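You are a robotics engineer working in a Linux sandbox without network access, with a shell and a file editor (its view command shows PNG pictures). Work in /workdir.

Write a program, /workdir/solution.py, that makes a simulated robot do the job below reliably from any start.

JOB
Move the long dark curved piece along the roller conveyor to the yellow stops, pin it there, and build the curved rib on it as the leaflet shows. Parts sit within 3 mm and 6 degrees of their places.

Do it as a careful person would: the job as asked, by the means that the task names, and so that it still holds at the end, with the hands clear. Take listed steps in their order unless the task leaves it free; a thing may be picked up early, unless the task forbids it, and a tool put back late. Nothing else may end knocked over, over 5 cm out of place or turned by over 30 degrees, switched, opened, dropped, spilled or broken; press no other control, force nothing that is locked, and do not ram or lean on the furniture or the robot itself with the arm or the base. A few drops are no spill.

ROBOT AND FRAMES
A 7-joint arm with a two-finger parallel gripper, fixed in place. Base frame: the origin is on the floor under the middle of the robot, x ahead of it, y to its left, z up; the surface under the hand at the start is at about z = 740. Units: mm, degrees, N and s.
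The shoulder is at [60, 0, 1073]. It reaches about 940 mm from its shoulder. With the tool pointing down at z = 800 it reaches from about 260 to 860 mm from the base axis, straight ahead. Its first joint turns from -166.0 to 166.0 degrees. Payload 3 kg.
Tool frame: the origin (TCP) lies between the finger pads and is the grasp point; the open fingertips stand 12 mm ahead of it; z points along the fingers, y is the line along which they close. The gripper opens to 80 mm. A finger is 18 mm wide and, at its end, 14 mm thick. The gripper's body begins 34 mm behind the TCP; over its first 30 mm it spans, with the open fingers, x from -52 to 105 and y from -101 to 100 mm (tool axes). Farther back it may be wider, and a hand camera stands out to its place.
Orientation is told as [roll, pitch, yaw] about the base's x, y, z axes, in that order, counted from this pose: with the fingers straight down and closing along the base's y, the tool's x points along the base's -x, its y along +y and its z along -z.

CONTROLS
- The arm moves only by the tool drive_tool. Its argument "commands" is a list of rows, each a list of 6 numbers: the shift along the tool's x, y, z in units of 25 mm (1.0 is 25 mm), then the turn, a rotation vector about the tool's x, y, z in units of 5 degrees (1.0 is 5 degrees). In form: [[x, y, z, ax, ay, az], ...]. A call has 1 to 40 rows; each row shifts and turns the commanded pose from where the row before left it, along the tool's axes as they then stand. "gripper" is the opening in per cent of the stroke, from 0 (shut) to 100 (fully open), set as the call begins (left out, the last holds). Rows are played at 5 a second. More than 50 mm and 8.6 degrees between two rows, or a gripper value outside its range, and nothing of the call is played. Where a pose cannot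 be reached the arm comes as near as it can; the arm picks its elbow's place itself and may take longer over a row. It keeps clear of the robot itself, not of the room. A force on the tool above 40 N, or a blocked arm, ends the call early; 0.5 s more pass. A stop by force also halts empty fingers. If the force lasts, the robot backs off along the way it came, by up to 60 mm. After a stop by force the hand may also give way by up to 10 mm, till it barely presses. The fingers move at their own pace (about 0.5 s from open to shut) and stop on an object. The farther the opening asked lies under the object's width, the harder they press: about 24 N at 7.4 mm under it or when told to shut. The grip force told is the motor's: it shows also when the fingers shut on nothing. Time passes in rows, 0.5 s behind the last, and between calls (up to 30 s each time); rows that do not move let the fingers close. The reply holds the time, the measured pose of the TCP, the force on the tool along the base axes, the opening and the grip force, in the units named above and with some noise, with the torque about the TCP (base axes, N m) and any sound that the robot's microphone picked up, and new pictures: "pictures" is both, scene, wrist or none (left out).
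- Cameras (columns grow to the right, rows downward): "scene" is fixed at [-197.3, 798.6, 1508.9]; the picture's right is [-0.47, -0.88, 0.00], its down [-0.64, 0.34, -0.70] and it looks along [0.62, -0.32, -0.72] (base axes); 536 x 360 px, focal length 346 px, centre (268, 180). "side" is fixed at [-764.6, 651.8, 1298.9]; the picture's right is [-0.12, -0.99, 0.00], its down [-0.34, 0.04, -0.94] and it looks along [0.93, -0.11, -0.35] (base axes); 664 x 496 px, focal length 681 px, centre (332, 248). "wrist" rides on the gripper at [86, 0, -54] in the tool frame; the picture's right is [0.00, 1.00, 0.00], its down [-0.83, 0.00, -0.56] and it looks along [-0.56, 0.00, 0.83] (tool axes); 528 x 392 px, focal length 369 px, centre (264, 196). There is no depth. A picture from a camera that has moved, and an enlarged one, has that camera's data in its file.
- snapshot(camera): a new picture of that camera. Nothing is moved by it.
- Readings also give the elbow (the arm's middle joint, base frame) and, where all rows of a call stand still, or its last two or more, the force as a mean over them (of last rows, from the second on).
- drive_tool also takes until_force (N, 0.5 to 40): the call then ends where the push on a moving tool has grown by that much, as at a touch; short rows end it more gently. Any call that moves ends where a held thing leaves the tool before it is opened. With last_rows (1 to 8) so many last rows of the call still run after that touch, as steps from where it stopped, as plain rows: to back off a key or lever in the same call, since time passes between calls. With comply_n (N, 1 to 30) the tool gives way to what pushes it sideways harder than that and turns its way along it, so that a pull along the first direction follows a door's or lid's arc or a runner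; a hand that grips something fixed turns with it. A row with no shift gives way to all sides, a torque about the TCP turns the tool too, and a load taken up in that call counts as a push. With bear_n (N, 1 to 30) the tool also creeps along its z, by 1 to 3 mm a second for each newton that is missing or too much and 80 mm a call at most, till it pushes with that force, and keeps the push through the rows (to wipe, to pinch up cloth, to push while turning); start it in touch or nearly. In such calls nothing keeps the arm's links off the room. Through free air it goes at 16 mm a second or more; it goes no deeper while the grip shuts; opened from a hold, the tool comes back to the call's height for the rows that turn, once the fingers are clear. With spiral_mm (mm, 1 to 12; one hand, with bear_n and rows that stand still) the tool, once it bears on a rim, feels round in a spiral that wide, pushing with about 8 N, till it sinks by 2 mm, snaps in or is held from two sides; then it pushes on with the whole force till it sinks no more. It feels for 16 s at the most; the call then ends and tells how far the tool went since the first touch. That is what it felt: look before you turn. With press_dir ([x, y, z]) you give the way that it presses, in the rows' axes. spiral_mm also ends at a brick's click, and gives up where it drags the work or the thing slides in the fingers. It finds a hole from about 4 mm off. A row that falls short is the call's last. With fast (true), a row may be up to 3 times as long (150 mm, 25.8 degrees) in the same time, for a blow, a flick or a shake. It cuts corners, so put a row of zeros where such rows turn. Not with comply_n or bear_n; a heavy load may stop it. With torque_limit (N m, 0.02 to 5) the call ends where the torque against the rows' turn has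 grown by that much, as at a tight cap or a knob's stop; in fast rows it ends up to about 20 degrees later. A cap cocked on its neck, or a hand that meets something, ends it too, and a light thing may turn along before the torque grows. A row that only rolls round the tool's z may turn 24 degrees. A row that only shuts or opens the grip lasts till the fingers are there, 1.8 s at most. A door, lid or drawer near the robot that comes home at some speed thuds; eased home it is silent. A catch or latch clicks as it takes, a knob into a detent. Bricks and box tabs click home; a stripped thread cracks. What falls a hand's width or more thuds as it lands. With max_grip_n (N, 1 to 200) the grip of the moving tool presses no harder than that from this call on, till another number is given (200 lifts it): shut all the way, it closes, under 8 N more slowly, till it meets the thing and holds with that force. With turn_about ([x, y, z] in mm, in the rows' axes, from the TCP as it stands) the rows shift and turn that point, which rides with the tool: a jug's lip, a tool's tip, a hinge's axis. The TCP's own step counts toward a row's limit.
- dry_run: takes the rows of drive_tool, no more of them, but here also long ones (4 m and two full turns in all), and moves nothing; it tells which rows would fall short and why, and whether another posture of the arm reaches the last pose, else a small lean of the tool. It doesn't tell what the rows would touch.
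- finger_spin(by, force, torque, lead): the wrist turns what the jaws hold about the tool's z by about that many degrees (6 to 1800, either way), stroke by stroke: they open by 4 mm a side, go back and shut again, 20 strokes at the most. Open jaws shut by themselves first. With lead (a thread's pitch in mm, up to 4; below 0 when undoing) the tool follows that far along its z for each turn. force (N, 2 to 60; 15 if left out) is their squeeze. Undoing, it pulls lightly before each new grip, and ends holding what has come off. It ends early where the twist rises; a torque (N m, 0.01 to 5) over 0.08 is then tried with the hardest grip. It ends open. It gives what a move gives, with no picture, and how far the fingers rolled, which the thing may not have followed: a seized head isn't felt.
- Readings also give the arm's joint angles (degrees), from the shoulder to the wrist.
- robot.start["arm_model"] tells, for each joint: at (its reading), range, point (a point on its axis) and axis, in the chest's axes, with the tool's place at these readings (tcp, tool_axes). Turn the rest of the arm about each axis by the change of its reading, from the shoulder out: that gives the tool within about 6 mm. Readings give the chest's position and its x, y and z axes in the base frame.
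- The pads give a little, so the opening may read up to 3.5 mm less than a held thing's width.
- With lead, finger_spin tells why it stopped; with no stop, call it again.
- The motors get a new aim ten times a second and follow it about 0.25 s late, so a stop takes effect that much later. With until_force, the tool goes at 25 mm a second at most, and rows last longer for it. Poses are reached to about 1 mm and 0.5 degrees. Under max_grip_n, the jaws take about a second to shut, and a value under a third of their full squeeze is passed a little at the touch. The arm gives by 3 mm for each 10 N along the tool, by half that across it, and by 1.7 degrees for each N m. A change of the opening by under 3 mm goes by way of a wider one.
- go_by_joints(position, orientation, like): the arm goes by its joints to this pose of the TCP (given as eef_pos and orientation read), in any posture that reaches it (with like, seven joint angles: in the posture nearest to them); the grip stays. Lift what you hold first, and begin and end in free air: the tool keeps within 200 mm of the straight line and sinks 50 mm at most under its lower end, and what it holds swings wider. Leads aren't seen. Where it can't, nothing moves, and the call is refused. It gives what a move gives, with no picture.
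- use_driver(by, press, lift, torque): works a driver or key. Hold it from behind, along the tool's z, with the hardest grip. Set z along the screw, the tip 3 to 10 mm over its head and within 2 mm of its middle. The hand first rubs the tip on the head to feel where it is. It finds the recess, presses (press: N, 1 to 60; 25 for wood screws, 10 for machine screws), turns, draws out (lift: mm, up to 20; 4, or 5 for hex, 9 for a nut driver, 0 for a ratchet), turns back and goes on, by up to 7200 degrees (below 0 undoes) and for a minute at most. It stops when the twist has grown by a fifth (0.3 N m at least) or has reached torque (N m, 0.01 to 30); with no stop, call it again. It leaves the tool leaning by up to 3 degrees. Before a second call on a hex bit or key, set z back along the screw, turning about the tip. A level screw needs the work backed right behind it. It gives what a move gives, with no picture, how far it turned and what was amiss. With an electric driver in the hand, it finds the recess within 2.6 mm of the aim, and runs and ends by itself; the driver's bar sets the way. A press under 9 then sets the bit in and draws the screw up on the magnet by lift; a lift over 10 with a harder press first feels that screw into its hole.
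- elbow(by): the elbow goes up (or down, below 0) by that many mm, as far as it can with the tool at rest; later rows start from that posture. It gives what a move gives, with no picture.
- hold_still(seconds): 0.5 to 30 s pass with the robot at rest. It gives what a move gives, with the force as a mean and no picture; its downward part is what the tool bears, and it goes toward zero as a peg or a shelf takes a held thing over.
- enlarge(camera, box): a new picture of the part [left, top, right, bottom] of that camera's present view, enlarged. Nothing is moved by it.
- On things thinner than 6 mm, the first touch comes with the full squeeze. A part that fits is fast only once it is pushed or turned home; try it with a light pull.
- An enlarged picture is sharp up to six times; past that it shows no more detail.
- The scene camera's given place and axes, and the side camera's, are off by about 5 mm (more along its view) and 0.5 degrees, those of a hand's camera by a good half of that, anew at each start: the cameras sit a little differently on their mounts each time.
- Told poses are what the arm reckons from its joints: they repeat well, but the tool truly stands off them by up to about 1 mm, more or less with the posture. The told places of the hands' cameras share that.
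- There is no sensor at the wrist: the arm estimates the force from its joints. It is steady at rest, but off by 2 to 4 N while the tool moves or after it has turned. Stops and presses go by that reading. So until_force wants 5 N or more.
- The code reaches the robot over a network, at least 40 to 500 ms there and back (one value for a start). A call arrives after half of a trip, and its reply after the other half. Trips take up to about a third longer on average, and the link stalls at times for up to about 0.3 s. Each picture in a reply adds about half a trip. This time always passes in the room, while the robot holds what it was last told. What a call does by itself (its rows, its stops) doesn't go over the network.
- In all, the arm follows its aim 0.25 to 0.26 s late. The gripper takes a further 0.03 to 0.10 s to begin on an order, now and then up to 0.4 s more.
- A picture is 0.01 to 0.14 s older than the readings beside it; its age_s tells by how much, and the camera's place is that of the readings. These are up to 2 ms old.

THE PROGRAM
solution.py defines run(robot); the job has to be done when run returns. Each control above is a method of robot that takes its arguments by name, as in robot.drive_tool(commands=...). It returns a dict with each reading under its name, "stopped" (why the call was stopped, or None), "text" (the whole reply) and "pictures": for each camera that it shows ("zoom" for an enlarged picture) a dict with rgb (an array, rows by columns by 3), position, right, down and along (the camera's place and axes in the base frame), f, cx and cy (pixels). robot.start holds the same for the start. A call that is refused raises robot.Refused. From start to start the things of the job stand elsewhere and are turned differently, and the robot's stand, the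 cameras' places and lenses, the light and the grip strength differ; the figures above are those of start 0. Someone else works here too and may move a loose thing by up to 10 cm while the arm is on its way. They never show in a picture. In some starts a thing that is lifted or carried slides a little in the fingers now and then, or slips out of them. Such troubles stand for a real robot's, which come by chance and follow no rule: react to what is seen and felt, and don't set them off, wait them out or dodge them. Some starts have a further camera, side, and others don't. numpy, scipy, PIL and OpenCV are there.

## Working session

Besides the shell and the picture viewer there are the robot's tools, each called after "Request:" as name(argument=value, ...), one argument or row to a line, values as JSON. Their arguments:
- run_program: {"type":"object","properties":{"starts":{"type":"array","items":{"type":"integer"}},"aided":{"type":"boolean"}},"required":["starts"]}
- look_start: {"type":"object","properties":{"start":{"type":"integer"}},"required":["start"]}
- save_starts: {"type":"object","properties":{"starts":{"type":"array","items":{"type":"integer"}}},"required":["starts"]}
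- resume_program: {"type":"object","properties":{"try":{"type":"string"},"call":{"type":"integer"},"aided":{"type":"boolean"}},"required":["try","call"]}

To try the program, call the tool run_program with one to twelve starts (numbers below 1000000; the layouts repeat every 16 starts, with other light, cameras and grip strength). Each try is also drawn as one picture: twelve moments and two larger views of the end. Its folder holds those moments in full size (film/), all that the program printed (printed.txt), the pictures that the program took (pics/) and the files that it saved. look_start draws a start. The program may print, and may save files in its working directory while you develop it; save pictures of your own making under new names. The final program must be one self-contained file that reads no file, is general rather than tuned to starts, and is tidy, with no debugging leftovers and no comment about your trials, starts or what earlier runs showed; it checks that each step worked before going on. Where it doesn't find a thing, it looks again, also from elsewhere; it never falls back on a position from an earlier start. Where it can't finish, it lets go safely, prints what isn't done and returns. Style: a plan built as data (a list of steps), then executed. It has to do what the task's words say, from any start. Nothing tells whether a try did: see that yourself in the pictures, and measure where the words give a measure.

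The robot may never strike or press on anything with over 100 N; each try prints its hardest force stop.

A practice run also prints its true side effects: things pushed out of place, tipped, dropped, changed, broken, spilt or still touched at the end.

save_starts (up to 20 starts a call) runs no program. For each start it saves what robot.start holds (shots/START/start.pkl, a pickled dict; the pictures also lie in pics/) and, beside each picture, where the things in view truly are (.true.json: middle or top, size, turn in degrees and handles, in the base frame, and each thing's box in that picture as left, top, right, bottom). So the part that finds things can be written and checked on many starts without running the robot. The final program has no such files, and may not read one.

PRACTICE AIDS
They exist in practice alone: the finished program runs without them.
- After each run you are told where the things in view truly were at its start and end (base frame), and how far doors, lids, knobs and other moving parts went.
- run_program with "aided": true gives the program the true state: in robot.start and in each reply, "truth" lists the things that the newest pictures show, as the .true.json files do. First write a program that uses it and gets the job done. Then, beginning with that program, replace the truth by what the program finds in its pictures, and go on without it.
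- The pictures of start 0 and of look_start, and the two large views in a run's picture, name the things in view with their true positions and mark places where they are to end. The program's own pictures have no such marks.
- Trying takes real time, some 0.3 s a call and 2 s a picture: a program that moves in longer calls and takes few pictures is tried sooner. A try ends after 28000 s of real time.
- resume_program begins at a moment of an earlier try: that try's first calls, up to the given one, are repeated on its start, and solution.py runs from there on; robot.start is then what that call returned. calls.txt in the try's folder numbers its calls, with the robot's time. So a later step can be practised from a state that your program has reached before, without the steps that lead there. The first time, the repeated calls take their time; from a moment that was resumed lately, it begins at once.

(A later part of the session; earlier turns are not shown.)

Request:
run_program(
  starts=[1,2,3,8,9,12],
)

```text
start 1: the program ran to its end; ended at 432 s after 192 calls; force stops 0; side effects: none; picture: runs/015_start1/film.png
truly, at the start (base frame, mm): long dark curved piece middle [398.0, 589.0, 792.0], turned -45.0 degrees; short curved strip middle [224.0, 459.0, 744.0], turned -50.0 degrees; web plate middle [404.0, 360.0, 771.0], turned 45.0 degrees; web plate middle [436.0, 327.0, 771.0], turned 45.0 degrees; web plate middle [469.0, 295.0, 771.0], turned 45.0 degrees; web plate middle [501.0, 262.0, 771.0], turned 45.0 degrees; fixing lug middle [561.0, 202.0, 764.0], turned 45.0 degrees; lifting eye middle [594.0, 170.0, 773.0], turned 45.0 degrees; fixing lug middle [627.0, 137.0, 764.0], turned 45.0 degrees; locating pin middle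 [617.0, 268.0, 768.0], turned -90.0 degrees; locating pin middle [675.0, 82.0, 767.0], turned 14.0 degrees
truly, at the end (base frame, mm): long dark curved piece middle [711.0, 293.0, 792.0], turned -45.0 degrees; short curved strip middle [717.0, 300.0, 840.0], turned -45.0 degrees; web plate middle [782.0, 230.0, 816.0], turned 33.0 degrees; web plate middle [744.0, 282.0, 816.0], turned 41.0 degrees; web plate middle [699.0, 327.0, 816.0], turned 49.0 degrees; web plate middle [647.0, 365.0, 816.0], turned 57.0 degrees; fixing lug middle [675.0, 347.0, 857.0], turned 143.0 degrees; lifting eye middle [723.0, 305.0, 866.0], turned 135.0 degrees; fixing lug middle [765.0, 257.0, 857.0], turned 127.0 degrees; locating pin middle [595.0, 394.0, 800.0], turned -85.0 degrees; locating pin middle [811.0, 178.0, 800.0], turned 83.0 degrees; conveyor roller middle [555.0, 449.0, 776.0], turned to 1438.7 degrees (shut 0.0, open 360.0); conveyor roller middle [527.0, 477.0, 776.0], turned to 662.5 degrees (shut 0.0, open 360.0); curved rib leaflet middle [797.0, 599.0, 873.0], turned -46.0 degrees; conveyor roller middle [499.0, 505.0, 776.0], turned to 693.5 degrees (shut 0.0, open 360.0); conveyor roller middle [470.0, 534.0, 776.0], turned to 758.5 degrees (shut 0.0, open 360.0)
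truly, parts that move: conveyor roller turns from 0 (shut) to 360 (open) degrees: 0 at the start, 0 to 1438.7 on the way, 1438.7 at the end; conveyor roller turns from 0 (shut) to 360 (open) degrees: 0 at the start, -0.5 to 662.5 on the way, 662.5 at the end; conveyor roller turns from 0 (shut) to 360 (open) degrees: 0 at the start, -0.5 to 693.5 on the way, 693.5 at the end; conveyor roller turns from 0 (shut) to 360 (open) degrees: 0 at the start, 0 to 0 on the way, 0 at the end; conveyor roller turns from 0 (shut) to 360 (open) degrees: -0 at the start, -0.6 to 758.5 on the way, 758.5 at the end; conveyor roller turns from 0 (shut) to 360 (open) degrees: -0 at the start, -1.6 to 788.6 on the way, 788.6 at the end; conveyor roller turns from 0 (shut) to 360 (open) degrees: -0 at the start, -1.4 to 754 on the way, 754 at the end; conveyor roller turns from 0 (shut) to 360 (open) degrees: -0.4 at the start, -0.4 to 619.9 on the way, 619.9 at the end
 EYE_SHAPE v[51] sup 0.95 at [  -0.69   27.53   77.4    -0.47    0.6  -179.99] moved [-0.39  0.2  -0.13 -0.2  -0.33 -0.04]
   fit#71 STRIP_SHAPE v[51] sup 0.89 at [ 0.06 27.3  47.89  0.    0.    0.15] moved [ 0.08  0.18 -0.26  0.    0.   -0.04]
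  c188 t424 [ 0.01 27.89 94.9 ] lean 0.5 yaw 20.1 st 643 w 33.4 f [ 0.9  2.5 -3.2]  
  c189 t427 [ 0.93 28.67 83.3 ] lean 0.5 yaw 20.2 st 644 w 33.4 f [ 0.1 -0.4  1.6] stopped in row 7: the force on the tool changed by 
  c190 t428 [ 0.86 28.74 83.3 ] lean 0.5 yaw 20.2 st 644 w 47.5 f [ 1.3 -0.4  1.2]  
  c191 t430 [  1.29  28.74 132.9 ] lean 0.5 yaw 20.2 st 647 w 47.5 f [ 0.2 -1.3  1.4]  
  c192 t431 [  1.22  28.81 132.7 ] lean 0.5 yaw 20.2 st 647 w 47.5 f [-0.3 -1.4  1.2]  
   fit#72 EYE_SHAPE v[52] sup 0.91 at [   0.39   28.13   55.59    0.15    0.37 -179.95] moved [-0.33 -0.83 -0.31 -0.24  0.1  -0.11]
                                                                                                                                                                                                                                                                                                                                                                                                                                                                                                                                                                                                                                                                                                                                                                                                                                                                                                                                                                                                                                                                                                                                                                                                                                                                                                                                                                                                                                                                                                                                                                                                                                                                .
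TROUBLES None cpu 50 calls 193 views 53

start 2: the program ran to its end; ended at 405 s after 192 calls; force stops 0; side effects: none; picture: runs/015_start2/film.png
truly, at the start (base frame, mm): long dark curved piece middle [292.0, 695.0, 792.0], turned -45.0 degrees; short curved strip middle [149.0, 591.0, 756.0], turned -42.0 degrees; web plate middle [298.0, 466.0, 771.0], turned 45.0 degrees; web plate middle [330.0, 433.0, 771.0], turned 45.0 degrees; web plate middle [363.0, 401.0, 771.0], turned 45.0 degrees; web plate middle [395.0, 368.0, 771.0], turned 45.0 degrees; fixing lug middle [455.0, 308.0, 764.0], turned 45.0 degrees; lifting eye middle [488.0, 276.0, 773.0], turned 45.0 degrees; fixing lug middle [520.0, 243.0, 764.0], turned 45.0 degrees; locating pin middle [348.0, 301.0, 764.0], turned 148.0 degrees; locating pin middle [462.0, 368.0, 764.0], turned -176.0 degrees; conveyor roller middle [449.0, 555.0, 776.0], turned to 0.0 degrees (shut 0.0, open 360.0); conveyor roller middle [421.0, 583.0, 776.0], turned to 0.0 degrees (shut 0.0, open 360.0); conveyor roller middle [393.0, 612.0, 776.0], turned to 0.0 degrees (shut 0.0, open 360.0); conveyor roller middle [364.0, 640.0, 776.0], turned to -0.0 degrees (shut 0.0, open 360.0); conveyor roller middle [336.0, 668.0, 776.0], turned to -0.0 degrees (shut 0.0, open 360.0)
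truly, at the end (base frame, mm): long dark curved piece middle [605.0, 399.0, 792.0], turned -45.0 degrees; short curved strip middle [611.0, 405.0, 840.0], turned -45.0 degrees; web plate middle [677.0, 336.0, 816.0], turned 33.0 degrees; web plate middle [638.0, 387.0, 816.0], turned 41.0 degrees; web plate middle [593.0, 432.0, 816.0], turned 49.0 degrees; web plate middle [542.0, 471.0, 816.0], turned 57.0 degrees; fixing lug middle [569.0, 452.0, 857.0], turned -37.0 degrees; lifting eye middle [617.0, 410.0, 866.0], turned -45.0 degrees; fixing lug middle [659.0, 362.0, 857.0], turned -53.0 degrees; locating pin middle [705.0, 284.0, 800.0], turned 128.0 degrees; locating pin middle [489.0, 500.0, 800.0], turned -172.0 degrees; conveyor roller middle [449.0, 555.0, 776.0], turned to 1424.9 degrees (shut 0.0, open 360.0); conveyor roller middle [421.0, 583.0, 776.0], turned to 775.5 degrees (shut 0.0, open 360.0); conveyor roller middle [393.0, 612.0, 776.0], turned to 758.1 degrees (shut 0.0, open 360.0); curved rib leaflet middle [587.0, 739.0, 873.0], turned -45.0 degrees; conveyor roller middle [364.0, 640.0, 776.0], turned to 738.0 degrees (shut 0.0, open 360.0)
truly, parts that move: conveyor roller turns from 0 (shut) to 360 (open) degrees: 0 at the start, 0 to 1424.9 on the way, 1424.9 at the end; conveyor roller turns from 0 (shut) to 360 (open) degrees: 0 at the start, 0 to 775.5 on the way, 775.5 at the end; conveyor roller turns from 0 (shut) to 360 (open) degrees: 0 at the start, 0 to 758.1 on the way, 758.1 at the end; conveyor roller turns from 0 (shut) to 360 (open) degrees: -0 at the start, -0.2 to 738 on the way, 738 at the end; conveyor roller turns from 0 (shut) to 360 (open) degrees: -0 at the start, -1.1 to 762.5 on the way, 762.5 at the end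; conveyor roller turns from 0 (shut) to 360 (open) degrees: 0 at the start, 0 to 0 on the way, 0 at the end; conveyor roller turns from 0 (shut) to 360 (open) degrees: -0 at the start, -1.4 to 715.3 on the way, 715.3 at the end; conveyor roller turns from 0 (shut) to 360 (open) degrees: -0.4 at the start, -0.4 to 568.7 on the way, 568.7 at the end
 [-1.4 -1.  -0.5]  
   fit#71 EYE_SHAPE v[51] sup 0.99 at [ 0.79 27.99 76.35 -0.09  0.16  0.08] moved [-0.45 -0.04 -0.24 -0.04  0.17 -0.  ]
   fit#72 STRIP_SHAPE v[51] sup 0.92 at [ 0.77 26.82 47.96  0.    0.   -0.15] moved [ 0.03 -0.28 -0.06  0.    0.   -0.17]
  c188 t398 [ 1.52 26.86 94.89] lean 0.2 yaw 8.2 st 603 w 33.6 f [-0.2  0.7 -0.1]  
  c189 t400 [ 0.95 27.85 83.39] lean 0.2 yaw 8.2 st 604 w 33.6 f [-0.6 -0.3  1.4] stopped in row 6: the force on the tool changed by 
  c190 t402 [ 1.02 27.07 82.89] lean 0.2 yaw 8.2 st 603 w 47.6 f [-0.2 -0.9 -0.6]  
  c191 t404 [  1.31  27.21 133.19] lean 0.2 yaw 8.2 st 605 w 47.6 f [-0.1  0.6 -0.7]  
  c192 t405 [  1.16  27.21 133.19] lean 0.2 yaw 8.2 st 605 w 47.6 f [-0.2  0.5 -0.7]  
   fit#73 EYE_SHAPE v[52] sup 0.90 at [ 1.21 27.68 55.85  0.46  0.03 -0.35] moved [ 0.43  0.86 -0.11  0.46  0.03 -0.2 ]
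                                                                                                                                                                                                                                                                                                                                                                                                                                                                                                                                                                                                                                                                                                                                                                                                                                                                                                                                                                                                                                                                                                                                                                                                                                                                                                                                                                                                                                                                                                                                                                                                                                                                .
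TROUBLES None cpu 40 calls 193 views 53

start 3: the program ran to its end; ended at 341 s after 192 calls; force stops 0; side effects: none; picture: runs/015_start3/film.png
truly, at the start (base frame, mm): long dark curved piece middle [292.0, 695.0, 792.0], turned -45.0 degrees; short curved strip middle [165.0, 616.0, 756.0], turned -53.0 degrees; web plate middle [298.0, 466.0, 771.0], turned 45.0 degrees; web plate middle [330.0, 433.0, 771.0], turned 45.0 degrees; web plate middle [363.0, 401.0, 771.0], turned 45.0 degrees; web plate middle [395.0, 368.0, 771.0], turned 45.0 degrees; fixing lug middle [455.0, 308.0, 764.0], turned 45.0 degrees; lifting eye middle [488.0, 276.0, 773.0], turned 45.0 degrees; fixing lug middle [520.0, 243.0, 764.0], turned 45.0 degrees; locating pin middle [510.0, 186.0, 764.0], turned 52.0 degrees; locating pin middle [537.0, 116.0, 764.0], turned 36.0 degrees
truly, at the end (base frame, mm): long dark curved piece middle [605.0, 400.0, 792.0], turned -45.0 degrees; short curved strip middle [612.0, 407.0, 840.0], turned -45.0 degrees; web plate middle [677.0, 337.0, 816.0], turned 33.0 degrees; web plate middle [638.0, 388.0, 816.0], turned 41.0 degrees; web plate middle [593.0, 434.0, 816.0], turned 49.0 degrees; web plate middle [542.0, 472.0, 816.0], turned 57.0 degrees; fixing lug middle [569.0, 454.0, 857.0], turned -37.0 degrees; lifting eye middle [617.0, 412.0, 866.0], turned -45.0 degrees; fixing lug middle [659.0, 363.0, 857.0], turned -53.0 degrees; locating pin middle [489.0, 500.0, 800.0], turned 72.0 degrees; locating pin middle [705.0, 284.0, 800.0], turned 45.0 degrees; conveyor roller middle [449.0, 555.0, 776.0], turned to 1436.9 degrees (shut 0.0, open 360.0); conveyor roller middle [421.0, 583.0, 776.0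], turned to 775.3 degrees (shut 0.0, open 360.0); curved rib leaflet middle [608.0, 726.0, 873.0], turned -43.0 degrees; conveyor roller middle [392.0, 612.0, 776.0], turned to 707.1 degrees (shut 0.0, open 360.0); conveyor roller middle [364.0, 640.0, 776.0], turned to 771.7 degrees (shut 0.0, open 360.0)
truly, parts that move: conveyor roller turns from 0 (shut) to 360 (open) degrees: 0 at the start, 0 to 1436.9 on the way, 1436.9 at the end; conveyor roller turns from 0 (shut) to 360 (open) degrees: 0 at the start, 0 to 775.3 on the way, 775.3 at the end; conveyor roller turns from 0 (shut) to 360 (open) degrees: 0 at the start, 0 to 707.1 on the way, 707.1 at the end; conveyor roller turns from 0 (shut) to 360 (open) degrees: 0 at the start, 0 to 1436.9 on the way, 1436.9 at the end; conveyor roller turns from 0 (shut) to 360 (open) degrees: -0 at the start, -0.4 to 771.7 on the way, 771.7 at the end; conveyor roller turns from 0 (shut) to 360 (open) degrees: -0 at the start, -1 to 778.2 on the way, 778.2 at the end; conveyor roller turns from 0 (shut) to 360 (open) degrees: -0 at the start, -1.2 to 755.9 on the way, 755.9 at the end; conveyor roller turns from 0 (shut) to 360 (open) degrees: -0.4 at the start, -0.4 to 614.4 on the way, 614.4 at the end
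606 w 33.6 f [1.3 1.  1.2]  
   fit#70 EYE_SHAPE v[51] sup 0.91 at [-0.21 28.79 77.34  0.1   0.29  0.31] moved [-0.38  0.14 -0.36 -0.52 -0.18 -0.07]
   fit#71 STRIP_SHAPE v[51] sup 0.96 at [-0.23 28.05 48.15  0.    0.    0.06] moved [0.   0.14 0.05 0.   0.   0.  ]
  c188 t336 [ 0.3  28.76 95.73] lean 0.6 yaw 8.4 st 607 w 33.6 f [0.6 0.2 1.3]  
  c189 t338 [-0.05 28.54 84.13] lean 0.6 yaw 8.5 st 605 w 33.6 f [-1.4  0.4  1. ] stopped in row 6: the force on the tool changed by 
  c190 t339 [ 0.02 28.47 84.13] lean 0.6 yaw 8.5 st 605 w 47.5 f [-0.4  0.3  0.1]  
  c191 t341 [ -0.05  28.12 134.43] lean 0.6 yaw 8.5 st 607 w 47.5 f [ 1.  -0.2  0.1]  
  c192 t341 [ -0.05  28.12 134.13] lean 0.6 yaw 8.5 st 607 w 47.5 f [ 1.  -0.2  0. ]  
   fit#72 EYE_SHAPE v[52] sup 0.93 at [ 0.27 28.7  55.55  0.25 -0.23  0.11] moved [ 0.51  0.66 -0.6   0.25 -0.23  0.06]
                                                                                                                                                                                                                                                                                                                                                                                                                                                                                                                                                                                                                                                                                                                                                                                                                                                                                                                                                                                                                                                                                                                                                                                                                                                                                                                                                                                                                                                                                                                                                                                                      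                                                          .
TROUBLES None cpu 38 calls 193 views 53

start 8: the program ran to its end; ended at 396 s after 194 calls; force stops 0; side effects: none; picture: runs/015_start8/film.png
truly, at the start (base frame, mm): long dark curved piece middle [327.0, 801.0, 792.0], turned -45.0 degrees; short curved strip middle [179.0, 664.0, 753.0], turned -55.0 degrees; web plate middle [333.0, 572.0, 771.0], turned 45.0 degrees; web plate middle [366.0, 539.0, 771.0], turned 45.0 degrees; web plate middle [398.0, 507.0, 771.0], turned 45.0 degrees; web plate middle [431.0, 474.0, 771.0], turned 45.0 degrees; fixing lug middle [491.0, 414.0, 764.0], turned 45.0 degrees; lifting eye middle [523.0, 382.0, 773.0], turned 45.0 degrees; fixing lug middle [556.0, 349.0, 764.0], turned 45.0 degrees; locating pin middle [498.0, 294.0, 764.0], turned 90.0 degrees; locating pin middle [617.0, 186.0, 764.0], turned 93.0 degrees
truly, at the end (base frame, mm): long dark curved piece middle [640.0, 506.0, 792.0], turned -45.0 degrees; short curved strip middle [646.0, 513.0, 840.0], turned -45.0 degrees; web plate middle [712.0, 443.0, 816.0], turned 33.0 degrees; web plate middle [673.0, 494.0, 816.0], turned 41.0 degrees; web plate middle [628.0, 539.0, 816.0], turned 49.0 degrees; web plate middle [577.0, 577.0, 816.0], turned 57.0 degrees; fixing lug middle [603.0, 560.0, 857.0], turned -37.0 degrees; lifting eye middle [652.0, 518.0, 866.0], turned -45.0 degrees; fixing lug middle [694.0, 470.0, 857.0], turned -53.0 degrees; locating pin middle [524.0, 606.0, 800.0], turned 109.0 degrees; locating pin middle [741.0, 390.0, 800.0], turned 103.0 degrees; conveyor roller middle [485.0, 661.0, 776.0], turned to 1476.2 degrees (shut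 0.0, open 360.0); curved rib leaflet middle [716.0, 790.0, 873.0], turned -46.0 degrees; conveyor roller middle [456.0, 689.0, 776.0], turned to 944.5 degrees (shut 0.0, open 360.0); conveyor roller middle [428.0, 718.0, 776.0], turned to 840.7 degrees (shut 0.0, open 360.0); conveyor roller middle [400.0, 746.0, 776.0], turned to 783.9 degrees (shut 0.0, open 360.0)
truly, parts that move: conveyor roller turns from 0 (shut) to 360 (open) degrees: 0 at the start, 0 to 1476.2 on the way, 1476.2 at the end; conveyor roller turns from 0 (shut) to 360 (open) degrees: 0 at the start, 0 to 944.5 on the way, 944.5 at the end; conveyor roller turns from 0 (shut) to 360 (open) degrees: 0 at the start, 0 to 840.7 on the way, 840.7 at the end; conveyor roller turns from 0 (shut) to 360 (open) degrees: 0 at the start, 0 to 0 on the way, 0 at the end; conveyor roller turns from 0 (shut) to 360 (open) degrees: -0 at the start, -0.1 to 783.9 on the way, 783.9 at the end; conveyor roller turns from 0 (shut) to 360 (open) degrees: -0 at the start, -0.7 to 770.2 on the way, 770.2 at the end; conveyor roller turns from 0 (shut) to 360 (open) degrees: -0 at the start, -0 to 725.7 on the way, 725.7 at the end; conveyor roller turns from 0 (shut) to 360 (open) degrees: -0.4 at the start, -0.4 to 586.7 on the way, 586.7 at the end
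 [-0.5 -1.   0.9]  
   fit#70 EYE_SHAPE v[51] sup 0.96 at [-1.12 27.22 77.29  0.02 -0.39  0.43] moved [ 0.32  0.68 -0.05  0.15  0.19 -0.1 ]
   fit#71 STRIP_SHAPE v[51] sup 0.94 at [-0.67 27.62 48.08  0.    0.    0.26] moved [ 0.18  0.03  0.    0.    0.   -0.02]
  c190 t390 [ 0.09 28.02 94.69] lean 6.0 yaw 3.6 st 678 w 33.6 f [-1.  -0.1  2.2]  
  c191 t392 [ 0.16 28.37 83.09] lean 6.1 yaw 3.6 st 678 w 33.6 f [ 0.  -1.5  1.1] stopped in row 7: the force on the tool changed by 
  c192 t393 [ 0.45 28.94 82.59] lean 6.1 yaw 3.6 st 678 w 47.6 f [-0.2 -1.8  0. ]  
  c193 t395 [  0.38  29.01 133.29] lean 6.1 yaw 3.6 st 680 w 47.6 f [-0.8 -1.1 -0.4]  
  c194 t396 [  0.38  29.01 132.89] lean 6.1 yaw 3.6 st 680 w 47.6 f [-0.5 -1.5 -0.3]  
   fit#72 EYE_SHAPE v[52] sup 0.90 at [-0.68 28.48 55.74  0.23 -0.21  0.11] moved [-0.01  0.85 -0.34  0.23 -0.21 -0.15]
                                                                                                                                                                                                                                                                                                                                                                                                                                                                                                                                                                                                                                                                                                                                                                                                                                                                                                                                                                                                                                                                                                                                                                                                                                                                                                                                                                                                                                                                                                                                                                                                      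                                                          .
TROUBLES None cpu 46 calls 195 views 53

start 9: the program ran to its end; ended at 191 s after 95 calls; force stops 0; side effects: none; picture: runs/015_start9/film.png
truly, at the start (base frame, mm): long dark curved piece middle [433.0, 695.0, 792.0], turned -45.0 degrees; short curved strip middle [311.0, 634.0, 756.0], turned -39.0 degrees; web plate middle [439.0, 466.0, 771.0], turned 45.0 degrees; web plate middle [472.0, 433.0, 771.0], turned 45.0 degrees; web plate middle [504.0, 401.0, 771.0], turned 45.0 degrees; web plate middle [537.0, 368.0, 771.0], turned 45.0 degrees; fixing lug middle [597.0, 308.0, 764.0], turned 45.0 degrees; lifting eye middle [629.0, 276.0, 773.0], turned 45.0 degrees; fixing lug middle [662.0, 243.0, 764.0], turned 45.0 degrees; locating pin middle [586.0, 447.0, 768.0], turned -127.0 degrees; locating pin middle [701.0, 92.0, 764.0], turned -97.0 degrees
truly, at the end (base frame, mm): long dark curved piece middle [746.0, 399.0, 792.0], turned -45.0 degrees; short curved strip middle [311.0, 634.0, 756.0], turned -39.0 degrees; web plate middle [439.0, 466.0, 771.0], turned 45.0 degrees; web plate middle [472.0, 433.0, 771.0], turned 45.0 degrees; web plate middle [504.0, 401.0, 771.0], turned 45.0 degrees; web plate middle [537.0, 368.0, 771.0], turned 45.0 degrees; fixing lug middle [597.0, 308.0, 764.0], turned 45.0 degrees; lifting eye middle [629.0, 276.0, 773.0], turned 45.0 degrees; fixing lug middle [662.0, 243.0, 764.0], turned 45.0 degrees; locating pin middle [586.0, 447.0, 768.0], turned -127.0 degrees; locating pin middle [631.0, 500.0, 800.0], turned -61.0 degrees; conveyor roller middle [591.0, 555.0, 776.0], turned to 1508.3 degrees (shut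 0.0, open 360.0); conveyor roller middle [562.0, 583.0, 776.0], turned to 661.5 degrees (shut 0.0, open 360.0); conveyor roller middle [534.0, 612.0, 776.0], turned to 648.0 degrees (shut 0.0, open 360.0); conveyor roller middle [506.0, 640.0, 776.0], turned to 657.8 degrees (shut 0.0, open 360.0); conveyor roller middle [477.0, 668.0, 776.0], turned to 686.1 degrees (shut 0.0, open 360.0)
truly, parts that move: conveyor roller turns from 0 (shut) to 360 (open) degrees: 0 at the start, 0 to 1508.3 on the way, 1508.3 at the end; conveyor roller turns from 0 (shut) to 360 (open) degrees: 0 at the start, -1 to 661.5 on the way, 661.5 at the end; conveyor roller turns from 0 (shut) to 360 (open) degrees: 0 at the start, -0.7 to 648 on the way, 648 at the end; conveyor roller turns from 0 (shut) to 360 (open) degrees: 0 at the start, 0 to 0 on the way, 0 at the end; conveyor roller turns from 0 (shut) to 360 (open) degrees: -0 at the start, -0.7 to 657.8 on the way, 657.8 at the end; conveyor roller turns from 0 (shut) to 360 (open) degrees: -0 at the start, -0.9 to 686.1 on the way, 686.1 at the end; conveyor roller turns from 0 (shut) to 360 (open) degrees: -0 at the start, -1.1 to -0 on the way, -1.1 at the end; conveyor roller turns from 0 (shut) to 360 (open) degrees: -0.4 at the start, -0.4 to -0.4 on the way, -0.4 at the end
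 -0.05  0.41  1.24 -0.02]
   fit#60 PIN_SHAPE v[38] sup 0.52 at [ -16.46  -77.19    9.62  126.95    2.67 -125.23] moved [-0.17  0.53  0.64 -1.49  0.78 -0.04]
   fit#61 PIN_SHAPE v[38] sup 0.55 at [ 38.09 -77.19   9.79   1.33  88.8   -1.3 ] moved [-0.34 -0.7   0.16 -0.63 -1.2   0.04]
  c93 t181 [-152.01 -104.19   95.63] lean 5.0 yaw 0.0 st 549 w 32.2 f [0.5 0.8 0.3]  
  c94 t182 [-151.93 -104.26   95.33] lean 5.0 yaw -0.1 st 549 w 32.2 f [0.6 0.7 0. ]  
   fit#62 PIN_SHAPE v[38, 39] sup 0.86 at [-147.18  -70.25  -22.69    0.25   -0.33   44.48] moved [-0.16 -2.87  5.37  0.57 -0.08 -0.35]
!! trouble: the locating pin cannot be gripped where it is
  c95 t190 [-151.93 -104.26   95.43] lean 5.0 yaw -0.1 st 549 w 32.2 f [ 0.6  0.8 -1. ]  
Not done: pin 2: the locating pin cannot be gripped where it is
                                                                                                                                                                                                                                                                                                                                                                                                                                                                                                                                                                                                                                                                                                                                                                                                                                                                                                                                                                                                                                                                                                                                                                                                                                                                                                                                                                                                                                                                                                                                                                                                                                                          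      .
TROUBLES ['pin 2: the locating pin cannot be gripped where it is'] cpu 35 calls 96 views 41

start 12: the program ran to its end; ended at 61 s after 22 calls; force stops 0; side effects: none; picture: runs/015_start12/film.png
truly, at the start (base frame, mm): long dark curved piece middle [363.0, 695.0, 792.0], turned -45.0 degrees; short curved strip middle [205.0, 580.0, 754.0], turned -46.0 degrees; web plate middle [368.0, 466.0, 771.0], turned 45.0 degrees; web plate middle [401.0, 433.0, 771.0], turned 45.0 degrees; web plate middle [433.0, 401.0, 771.0], turned 45.0 degrees; web plate middle [466.0, 368.0, 771.0], turned 45.0 degrees; fixing lug middle [526.0, 308.0, 764.0], turned 45.0 degrees; lifting eye middle [559.0, 276.0, 773.0], turned 45.0 degrees; fixing lug middle [591.0, 243.0, 764.0], turned 45.0 degrees; locating pin middle [606.0, 162.0, 764.0], turned -100.0 degrees; locating pin middle [664.0, 255.0, 764.0], turned -141.0 degrees
truly, at the end (base frame, mm): long dark curved piece middle [363.0, 695.0, 792.0], turned -45.0 degrees; short curved strip middle [205.0, 580.0, 754.0], turned -46.0 degrees; web plate middle [368.0, 466.0, 771.0], turned 45.0 degrees; web plate middle [401.0, 433.0, 771.0], turned 45.0 degrees; web plate middle [433.0, 401.0, 771.0], turned 45.0 degrees; web plate middle [466.0, 368.0, 771.0], turned 45.0 degrees; fixing lug middle [526.0, 308.0, 764.0], turned 45.0 degrees; lifting eye middle [559.0, 276.0, 773.0], turned 45.0 degrees; fixing lug middle [591.0, 243.0, 764.0], turned 45.0 degrees; locating pin middle [606.0, 162.0, 764.0], turned -100.0 degrees; locating pin middle [664.0, 255.0, 764.0], turned -141.0 degrees; conveyor roller middle [435.0, 640.0, 776.0], turned to -0.0 degrees (shut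 0.0, open 360.0); conveyor roller middle [463.0, 612.0, 776.0], turned to 0.0 degrees (shut 0.0, open 360.0); conveyor roller middle [407.0, 668.0, 776.0], turned to -0.0 degrees (shut 0.0, open 360.0); conveyor roller middle [491.0, 583.0, 776.0], turned to 0.0 degrees (shut 0.0, open 360.0); conveyor roller middle [378.0, 697.0, 776.0], turned to -0.0 degrees (shut 0.0, open 360.0)
truly, parts that move: conveyor roller turns from 0 (shut) to 360 (open) degrees: 0 at the start, 0 to 0 on the way, 0 at the end; conveyor roller turns from 0 (shut) to 360 (open) degrees: 0 at the start, 0 to 0 on the way, 0 at the end; conveyor roller turns from 0 (shut) to 360 (open) degrees: 0 at the start, 0 to 0 on the way, 0 at the end; conveyor roller turns from 0 (shut) to 360 (open) degrees: 0 at the start, 0 to 0 on the way, 0 at the end; conveyor roller turns from 0 (shut) to 360 (open) degrees: -0 at the start, -0 to -0 on the way, -0 at the end; conveyor roller turns from 0 (shut) to 360 (open) degrees: -0 at the start, -0 to -0 on the way, -0 at the end; conveyor roller turns from 0 (shut) to 360 (open) degrees: -0 at the start, -0 to -0 on the way, -0 at the end; conveyor roller turns from 0 (shut) to 360 (open) degrees: -0.4 at the start, -0.4 to -0.4 on the way, -0.4 at the end
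588 w 80.0 f [5.2 1.2 1.1]  
   fit#5 LONG_SHAPE v[10, 11] sup 0.92 at [-431.5    14.14    0.06   -0.03   -0.06    0.02] moved [ 0.21 -0.1   0.03  0.27  0.44  0.17]
  c19 t56 [-400.86  -70.77  174.75] lean 4.9 yaw 0.2 st 588 w 48.0 f [4.7 1.3 0.4]  
  c20 t59 [-331.98    3.21   63.85] lean 0.1 yaw 63.1 st 648 w 48.0 f [5.8 2.5 0.6]  
  c21 t60 [-332.19    3.28   64.15] lean 0.1 yaw 63.1 st 648 w 48.0 f [6.3 2.5 1. ]  
   fit#6 LONG_SHAPE v[12] sup 0.20 at [-429.54   14.95    0.24    0.      0.     -0.17] moved [ 1.97  0.81  0.18  0.    0.   -0.19]
!! trouble: the long curved piece is no longer where it was
  c22 t61 [-332.19    3.28   64.05] lean 0.1 yaw 63.1 st 648 w 48.0 f [6.1 2.  1.6]  
Not done: long piece onto the plate: the long curved piece is no longer where it was
                                                                                                                                                                                                                                                                                                                                                                                                                                                                                                                                                                                                                                                                                                                                                                                                                                                                                                                                                                                                                                                                                                                                                                                                                                                                                                                                                                                                                                                                                                                                                                                                                                                                .
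TROUBLES ['long piece onto the plate: the long curved piece is no longer where it was'] cpu 21 calls 23 views 14
```

```bash
cd /workdir/dev && cat build.sh && wc -l p*.py tail.py && cat p1_geometry.py p2_drawing.py
```

```text
#!/bin/bash
cd /workdir/dev
cat p1_geometry.py p2_drawing.py p3_vision.py p4_arm.py p5_job.py > final.py
if [ "$1" = final ]; then cp final.py ../solution.py; else cat final.py tail.py $@ > ../solution.py; fi
python3 -c "import sys; sys.path.insert(0,'/workdir'); import solution" && wc -l final.py
  209 p1_geometry.py
  168 p2_drawing.py
  226 p3_vision.py
  107 p4_arm.py
  304 p5_job.py
   63 tail.py
 1077 total
"""Builds the curved rib: slides the long piece to the stops, pins it, then fits webs, strip, lugs and eye.

Units are mm, degrees and N. A pose is a 4 x 4 matrix in the base frame unless its name says otherwise.
"""
import functools
import itertools
from dataclasses import dataclass

import cv2
import numpy as np
from scipy import ndimage
from scipy.spatial.transform import Rotation


# ---------------------------------------------------------------- poses

UP = np.array([0.0, 0.0, 1.0])


def turn(x=0.0, y=0.0, z=0.0):
    """The pose that turns by a rotation vector."""
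    pose = np.eye(4)
    pose[:3, :3] = cv2.Rodrigues(np.radians(np.array([x, y, z], float)))[0]
    return pose


def shift(x=0.0, y=0.0, z=0.0):
    pose = np.eye(4)
    pose[:3, 3] = x, y, z
    return pose


def twist(six):
    return shift(*six[:3]) @ turn(*six[3:])


def untwist(pose):
    return np.r_[pose[:3, 3], Rotation.from_matrix(pose[:3, :3]).as_rotvec(degrees=True)]


def inverse(pose):
    result = np.eye(4)
    result[:3, :3] = pose[:3, :3].T
    result[:3, 3] = -pose[:3, :3].T @ pose[:3, 3]
    return result


def apply(pose, points):
    return np.asarray(points, float) @ pose[:3, :3].T + pose[:3, 3]


def unit(vectors):
    return vectors / np.maximum(np.linalg.norm(vectors, axis=-1, keepdims=True), 1e-9)


def heading(vector):
    return np.degrees(np.arctan2(vector[1], vector[0]))


def angle_between(a, b):
    return np.degrees(np.arccos(np.clip(unit(a) @ unit(b), -1, 1)))


def levelled(pose):
    """The pose without its tilt, where that is slight."""
    up = pose[:3, 2]
    if angle_between(up, UP) > 2.5:
        return pose
    return shift(*pose[:3, 3]) @ turn(z=heading(pose[:3, 0]))


def apart(a, b):
    """Distance and angle between two poses."""
    six = untwist(inverse(a) @ b)
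    return np.linalg.norm(six[:3]), np.linalg.norm(six[3:])


# ---------------------------------------------------------------- shapes

def rectangle(width, height, at=np.eye(4)):
    corners = np.array([[-1, -1, 0], [1, -1, 0], [1, 1, 0], [-1, 1, 0]]) * [width / 2, height / 2, 0]
    return apply(at, corners)[:, :2]


def arc(radius, start, end, x=0.0, y=0.0, count=25):
    angles = np.radians(np.linspace(start, end, count))
    return np.c_[x + radius * np.cos(angles), y + radius * np.sin(angles)]


def circle(radius, x=0.0, y=0.0):
    return arc(radius, 0, 360, x, y, 37)[:-1]


class Box:
    """A block that is only in the way; a shape is a list of boxes and prisms."""
    edges = np.zeros((0, 13))
    frame = np.eye(4)

    def __init__(self, x0, x1, y0, y1, z0, z1):
        self.low, self.high = np.array([x0, y0, z0], float), np.array([x1, y1, z1], float)

    def crossing(self, eye, points):
        """The rays from the points to the eye, and the shares of them at which they enter and leave the block."""
        rays = eye - points
        rays[np.abs(rays) < 1e-6] = 1e-6
        first, second = (self.low + 0.1 - points) / rays, (self.high - 0.1 - points) / rays
        enter = np.maximum(np.minimum(first, second).max(1), 0.7 / np.linalg.norm(rays, axis=1))
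        return rays, enter, np.minimum(np.maximum(first, second).min(1), 1)

    def hides(self, eye, points):
        _, enter, leave = self.crossing(eye, points)
        return leave > enter

    def gap(self, points):
        """How far the points are from the block; below zero inside it."""
        out = np.maximum(self.low - points, points - self.high)
        return np.linalg.norm(np.maximum(out, 0), axis=1) + np.minimum(out.max(1), 0)

    def skin(self, spacing):
        axes = [np.linspace(a, b, int((b - a) / spacing) + 2) for a, b in zip(self.low, self.high)]
        points = np.array(list(itertools.product(*axes)))
        return points[self.gap(points) > -1e-6]


class Prism(Box):
    """An outline with holes, drawn out along the z of `frame`.

    `edges` names the edges that are sharp enough to be looked for: top rim, bottom rim, sides.
    """
    CELL = 0.25

    def __init__(self, outline, z0, z1, holes=(), edges="tbs", spacing=1.5, frame=np.eye(4)):
        self.loops = [np.asarray(outline, float)] + [hole[::-1] for hole in holes]
        self.frame = frame
        self.low, self.high = np.r_[self.loops[0].min(0) - 1, z0], np.r_[self.loops[0].max(0) + 1, z1]
        self.mask = np.zeros(np.ceil((self.high - self.low) / self.CELL).astype(int)[1::-1], np.uint8)
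        for index, loop in enumerate(self.loops):
            cells = np.round(((loop - self.low[:2]) / self.CELL - 0.5) * 16).astype(np.int32)
            cv2.fillPoly(self.mask, [cells], int(index == 0), shift=4)
        self.mask = cv2.erode(self.mask, np.ones((3, 3), np.uint8))
        self.edges = self.edge_rows(edges, spacing)

    def edge_rows(self, edges, spacing):
        """Rows of point, tangent, the normals of both faces, and 1 where the faces meet smoothly."""
        rows = [np.zeros((0, 13))]
        heights = np.arange(self.low[2] + 1.2, self.high[2] - 1.1, spacing)
        for loop in self.loops:
            steps = np.roll(loop, -1, 0) - loop
            normals = unit(np.c_[steps[:, 1], -steps[:, 0], np.zeros(len(loop))])
            for start, step, normal, before in zip(loop, steps, normals, np.roll(normals, 1, 0)):
                count = max(1, int(np.linalg.norm(step) / spacing))
                along = start + np.outer((np.arange(count) + 0.5) / count, step)
                for letter, z, face in (("t", self.high[2], 1), ("b", self.low[2], -1)):
                    if letter in edges:
                        rest = np.r_[z, unit(step), 0, normal, 0, 0, face, 0]
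                        rows.append(np.c_[along, np.tile(rest, (count, 1))])
                if "s" in edges:
                    rest = np.r_[0, 0, 1, normal, before, normal @ before > 0.8]
                    rows.append(np.c_[np.tile(start, (len(heights), 1)), heights, np.tile(rest, (len(heights), 1))])
        rows = np.vstack(rows)
        directions = rows[:, 3:12].reshape(-1, 3) @ self.frame[:3, :3].T
        return np.c_[apply(self.frame, rows[:, :3]), directions.reshape(-1, 9), rows[:, 12]]

    def hides(self, eye, points):
        rays, enter, leave = self.crossing(eye, points)
        through = np.flatnonzero(leave > enter)
        shares = enter[through, None] + (leave - enter)[through, None] * np.linspace(0, 1, 16)
        spots = points[through, None, :2] + shares[..., None] * rays[through, None, :2]
        cells = np.clip(((spots - self.low[:2]) / self.CELL).astype(int), 0, np.array(self.mask.shape[::-1]) - 1)
        hidden = np.zeros(len(points), bool)
        hidden[through] = self.mask[cells[..., 1], cells[..., 0]].any(1)
        return hidden

    def field(self):
        """The signed distance from the outline, in cells of twice the size and with a border of 80 cells."""
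        solid = np.pad(self.mask[::2, ::2], 80)
        return 2 * self.CELL * (ndimage.distance_transform_edt(solid == 0) - ndimage.distance_transform_edt(solid) - 1)

    def gap(self, points):
        cells = ((points[:, :2] - self.low[:2]) / (2 * self.CELL) + 80).astype(int)
        cells = np.clip(cells, 0, np.array(self.field.shape[::-1]) - 1)
        flat = self.field[cells[:, 1], cells[:, 0]]
        steep = np.maximum(self.low[2] - points[:, 2], points[:, 2] - self.high[2])
        return np.where((flat > 0) & (steep > 0), np.hypot(flat, steep), np.maximum(flat, steep))

    def skin(self, spacing):
        ring = self.loops[0]
        ring = np.vstack([np.linspace(a, b, int(np.linalg.norm(b - a) / spacing) + 1, endpoint=False)
                          for a, b in zip(ring, np.roll(ring, -1, 0))])
        levels = np.linspace(self.low[2], self.high[2], int((self.high[2] - self.low[2]) / spacing) + 2)
        return apply(self.frame, [[x, y, z] for x, y in ring for z in levels])


def skin(shape, spacing=5.0):
    """Points all over a shape."""
    return np.vstack([solid.skin(spacing) for solid in shape])


def clearance(points, things):
    """The least distance from the points to any of the (shape, pose) pairs."""
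    least = np.inf
    for shape, pose in things:
        for solid in shape:
            local = apply(inverse(pose @ solid.frame), points)
            near = Box.gap(solid, local) < min(max(least, 0.1), 40)
            if near.any():
                least = min(least, solid.gap(local[near]).min())
    return least


# ---------------------------------------------------------------- the hand

DOWN = turn(y=180)
CAMERA_IN_TOOL = shift(86.1, 0, -54.2) @ turn(y=-34.23) @ turn(z=90)
SHOULDER = np.array([60.0, 0.0, 1073.0])
FINGER = [Prism([[0, -7], [8, -8], [12, -22], [12, -36], [25, -36], [25, -22], [14, -9], [14, 11.5], [0, 11.5]],
                -9, 9, edges="", frame=turn(z=90) @ turn(x=90))]
HAND_BODY = [Box(-20, 20, -102, 102, -110, -34), Box(-55, -32, -14, 14, -88, -44), Box(74, 110, -15, 15, -90, -49),
             Box(30, 74, -6, 6, -110, -72), Box(-48, 48, -48, 48, -170, -110)]
FINGER_SKIN, BODY_SKIN = skin(FINGER, 3.0), skin(HAND_BODY, 7.0)


def finger_poses(width):
    return [turn(z=angle) @ shift(y=width / 2) for angle in (0, 180)]


def hand_points(width):
    return np.vstack([BODY_SKIN] + [apply(pose, FINGER_SKIN) for pose in finger_poses(width)])


# ---------------------------------------------------------------- the station and its parts
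# The station's frame lies on the fit-up plate, midway between its pin holes; x runs with the conveyor.
# A part's frame has z upward as the part is fitted, from the face that it then rests on.

RADIUS = 450.0
THICK = 8.0
TABLE = -48.0
WEB_ARCS, LUG_ARCS, PIN_ARCS = (-96, -32, 32, 96), (-64, 0, 64), (-156, 156)


def on_arc(length, z=0.0):
    """The pose on the rib's middle line, so far along it from its centre."""
    return shift(y=-RADIUS) @ turn(z=-np.degrees(length / RADIUS)) @ shift(y=RADIUS, z=z)


def band(half_length, holes):
    half = np.degrees(half_length / RADIUS)
    outline = np.vstack([arc(RADIUS + 17, 90 - half, 90 + half, y=-RADIUS, count=61),
                         arc(RADIUS - 17, 90 + half, 90 - half, y=-RADIUS, count=61)])
    slots = [rectangle(6.5, 18.5, on_arc(length)) for length in WEB_ARCS]
    return [Prism(outline, 0, THICK, slots + holes, spacing=1.8)]


def upright_plate(top, hole):
    """A plate with a tab under it, from its outline above the shoulders."""
    tab = [[-17, 0], [-9, 0], [-9, -6.5], [9, -6.5], [9, 0], [17, 0]]
    return [Prism(np.vstack([tab, top]), -3, 3, [hole], frame=turn(x=90))]


LONG_SHAPE = band(175, [circle(5.2, *on_arc(length)[:2, 3]) for length in PIN_ARCS])
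STRIP_SHAPE = band(116, [rectangle(18.5, 6.5, on_arc(length)) for length in LUG_ARCS])
WEB_SHAPE = upright_plate([[17, 40], [9, 40], [9, 46.5], [-9, 46.5], [-9, 40], [-17, 40]], circle(7, 0, 20))
LUG_SHAPE = upright_plate(arc(17, 0, 180, y=16), circle(5.5, 0, 16))
EYE_SHAPE = upright_plate(arc(17, 0, 180, y=34), circle(10, 0, 34))
PIN_SHAPE = [Prism(circle(9.45), 0, 27.3), Prism(circle(4.9), -14, 0, edges="s"), Prism(circle(2.5), -20, -14, edges="")]

STOPS = [(-130.0, 32.3), (130.0, 32.3), (176.9, -9.5)]
LONG_SEAT = shift(y=-on_arc(PIN_ARCS[0])[1, 3])
FIT_UP_PLATE = [Prism(rectangle(390, 130.4, shift(y=10.7)), -8, 0, [circle(5.15, x) for x in (-152.9, 152.9)], "t", 6.0)
                ] + [Prism(circle(5.7, x, y), 0, 7.7) for x, y in STOPS]
FURNITURE = [Box(-800, 475, -279, 440, -80, TABLE),
             Box(-639, 237, -59, 80, TABLE, -4), Box(-635, -195, -55, 76, -24, 0), Box(-639, 237, -75, 97, TABLE, -44),
             Box(-287, -103, -181, -138, TABLE, -37.5), Box(-299, -91, -181, -138, TABLE, -45),
             Box(-59, 69, -181, -138, TABLE, -37.5), Box(-71, 81, -181, -138, TABLE, -45),
             Box(134, 211, -171, -142, TABLE, -14), Box(122, 223, -173, -142, TABLE, -45),
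             Box(-533, -517, -190, -120, TABLE, -36), Box(-413, -397, -190, -120, TABLE, -36)]
LEAFLET = [Box(-400, 200, 165, 440, TABLE, 280)]


def in_rack(x):
    return shift(x, -159.5, -37.3) @ turn(z=90)


LANDMARKS = [("yellow", (x, y, 5.0)) for x, y in STOPS] + [
    ("yellow", (4.7, -159.5, -11.0)), ("red", (-41.3, -159.5, -20.0)), ("red", (50.7, -159.5, -20.0))]


@dataclass
class Rest:
    """A way for a part to rest on a level surface: its pose there and its outline as seen from above."""
    pose: np.ndarray
    outline: tuple
    turns: float = 360.0


def resting(shape, pose, turns=360.0):
    edges = np.vstack([solid.edges for solid in shape])
    rises = (edges[:, 6:12].reshape(-1, 2, 3) @ pose[2, :3]).T
    flat = np.abs(edges[:, 3:6] @ pose[2, :3]) < 0.5
    rim = np.where(edges[:, 12] > 0, (rises[0] > 0) ^ (rises[1] > 0), (rises.max(0) > 0.05) & (rises.min(0) < 0.5))
    edges = edges[flat & rim]
    return Rest(pose, (apply(pose, edges[:, :3]), edges[:, 3:6] @ pose[:3, :3].T), turns)


@dataclass
class Grip:
    """A way to hold a part: the tool's pose in the part's frame, the width held and how much it is disliked."""
    tool: np.ndarray
    width: float
    cost: float


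def grips(places, spins, leans, width):
    """All grips at these (pose, cost) places, turned about the upright and leaning about the closing line."""
    return [Grip(place @ turn(z=spin) @ turn(y=lean) @ DOWN, width, cost + abs(lean) / 10)
            for (place, cost), spin, lean in itertools.product(places, spins, leans)]


@dataclass(eq=False)
class Kind:
    """A kind of part.

    surface: points at which its colour is checked. tab: how deep it goes into its seat. alike: turns that leave
    it looking the same. store: where at the station it is first looked for. sight: from how far it is looked at.
    """
    name: str
    shape: list
    colour: str
    surface: np.ndarray
    tab: float
    grips: list
    alike: list
    rests: list
    store: tuple = (-100, -160, TABLE)
    sight: float = 200.0
    levels: tuple = (TABLE, 0.0)
    racks: tuple = ()
    count: int = 1


def faces(points):
    rims = [[x, 0, z] for x in (-17, 17) for z in (3, 6, 9, 12, 15)]
    return np.array([[x, y, z] for x, z in points for y in (-3, 3)] + rims, float)


def lying_plate(shape, middle, turns=360.0):
    return [resting(shape, shift(z=3) @ turn(x=-90) @ shift(z=-middle), turns)]


LEANS = (0, -6, 6, -12, 12, -18, 18, -24, 24)
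HALF_TURNS = [turn(z=0), turn(z=180)]
BAND_FACE = np.array([apply(on_arc(length), [0, y, z]) for length in range(-110, 111, 10)
                      for y in (-13, 13) for z in (0, THICK)])
LONG = Kind("long curved piece", LONG_SHAPE, "", BAND_FACE, 0.0,
            grips([(on_arc(length, 14), abs(length) / 40) for length in range(-160, 161, 20)], (0, 180), (0,), 34.0),
            [np.eye(4)], [resting(LONG_SHAPE, np.eye(4))], store=(-420, 0, 0), sight=280, levels=(0.0,))
PIN = Kind("locating pin", PIN_SHAPE, "blue",
           np.array([[x, y, z] for x, y in circle(9.3)[::3] for z in (5, 13, 21)] + [[x, y, 27.3] for x, y in circle(5)[::6]]),
           20.0, grips([(shift(z=17), 0)], range(0, 360, 15), (0, -10, 10, -20, 20, -32, 32, -40, 40, -46, 46), 19.0),
           [turn(z=angle) for angle in range(0, 360, 15)],
           [resting(PIN_SHAPE, shift(z=20), 10.0), resting(PIN_SHAPE, shift(z=9.45) @ turn(y=90) @ shift(z=-12))],
           store=(80, -160, TABLE), count=2)
WEB = Kind("web plate", WEB_SHAPE, "", faces(itertools.product((-12, 12), (5, 15, 25, 35))), 7.5,
           grips([(shift(z=35), 0)], (0, 180), LEANS, 6.0), HALF_TURNS, lying_plate(WEB_SHAPE, 20, 180.0),
           racks=[in_rack(x) for x in (-126.3, -172.3, -218.3, -264.3)], count=4)
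STRIP = Kind("short curved strip", STRIP_SHAPE, "", BAND_FACE, 7.5,
             grips([(on_arc(length, z), abs(length) / 5 + (z - 8) / 3) for length in (0, -10, 10, -20, 20)
                    for z in (8, 11, 13.3)], (0, 180), LEANS, 34.0),
             [np.eye(4)], [resting(STRIP_SHAPE, np.eye(4))], store=(-460, -160, TABLE), sight=240,
             levels=(TABLE, TABLE + 12))
LUG = Kind("fixing lug", LUG_SHAPE, "red", faces(itertools.product((-11, -8, 8, 11), (4, 12, 22))), 7.5,
           grips([(shift(z=14), 0)], (90, 270), LEANS, 34.0), HALF_TURNS, lying_plate(LUG_SHAPE, 14),
           racks=[in_rack(x) for x in (-41.3, 50.7)], count=2)
EYE = Kind("lifting eye", EYE_SHAPE, "yellow", faces(itertools.product((-13, -5, 5, 13), (4, 12, 20))), 7.5,
           grips([(shift(z=28), 0)], (90, 270), LEANS, 34.0), HALF_TURNS, lying_plate(EYE_SHAPE, 18),
           racks=[in_rack(4.7)])
```

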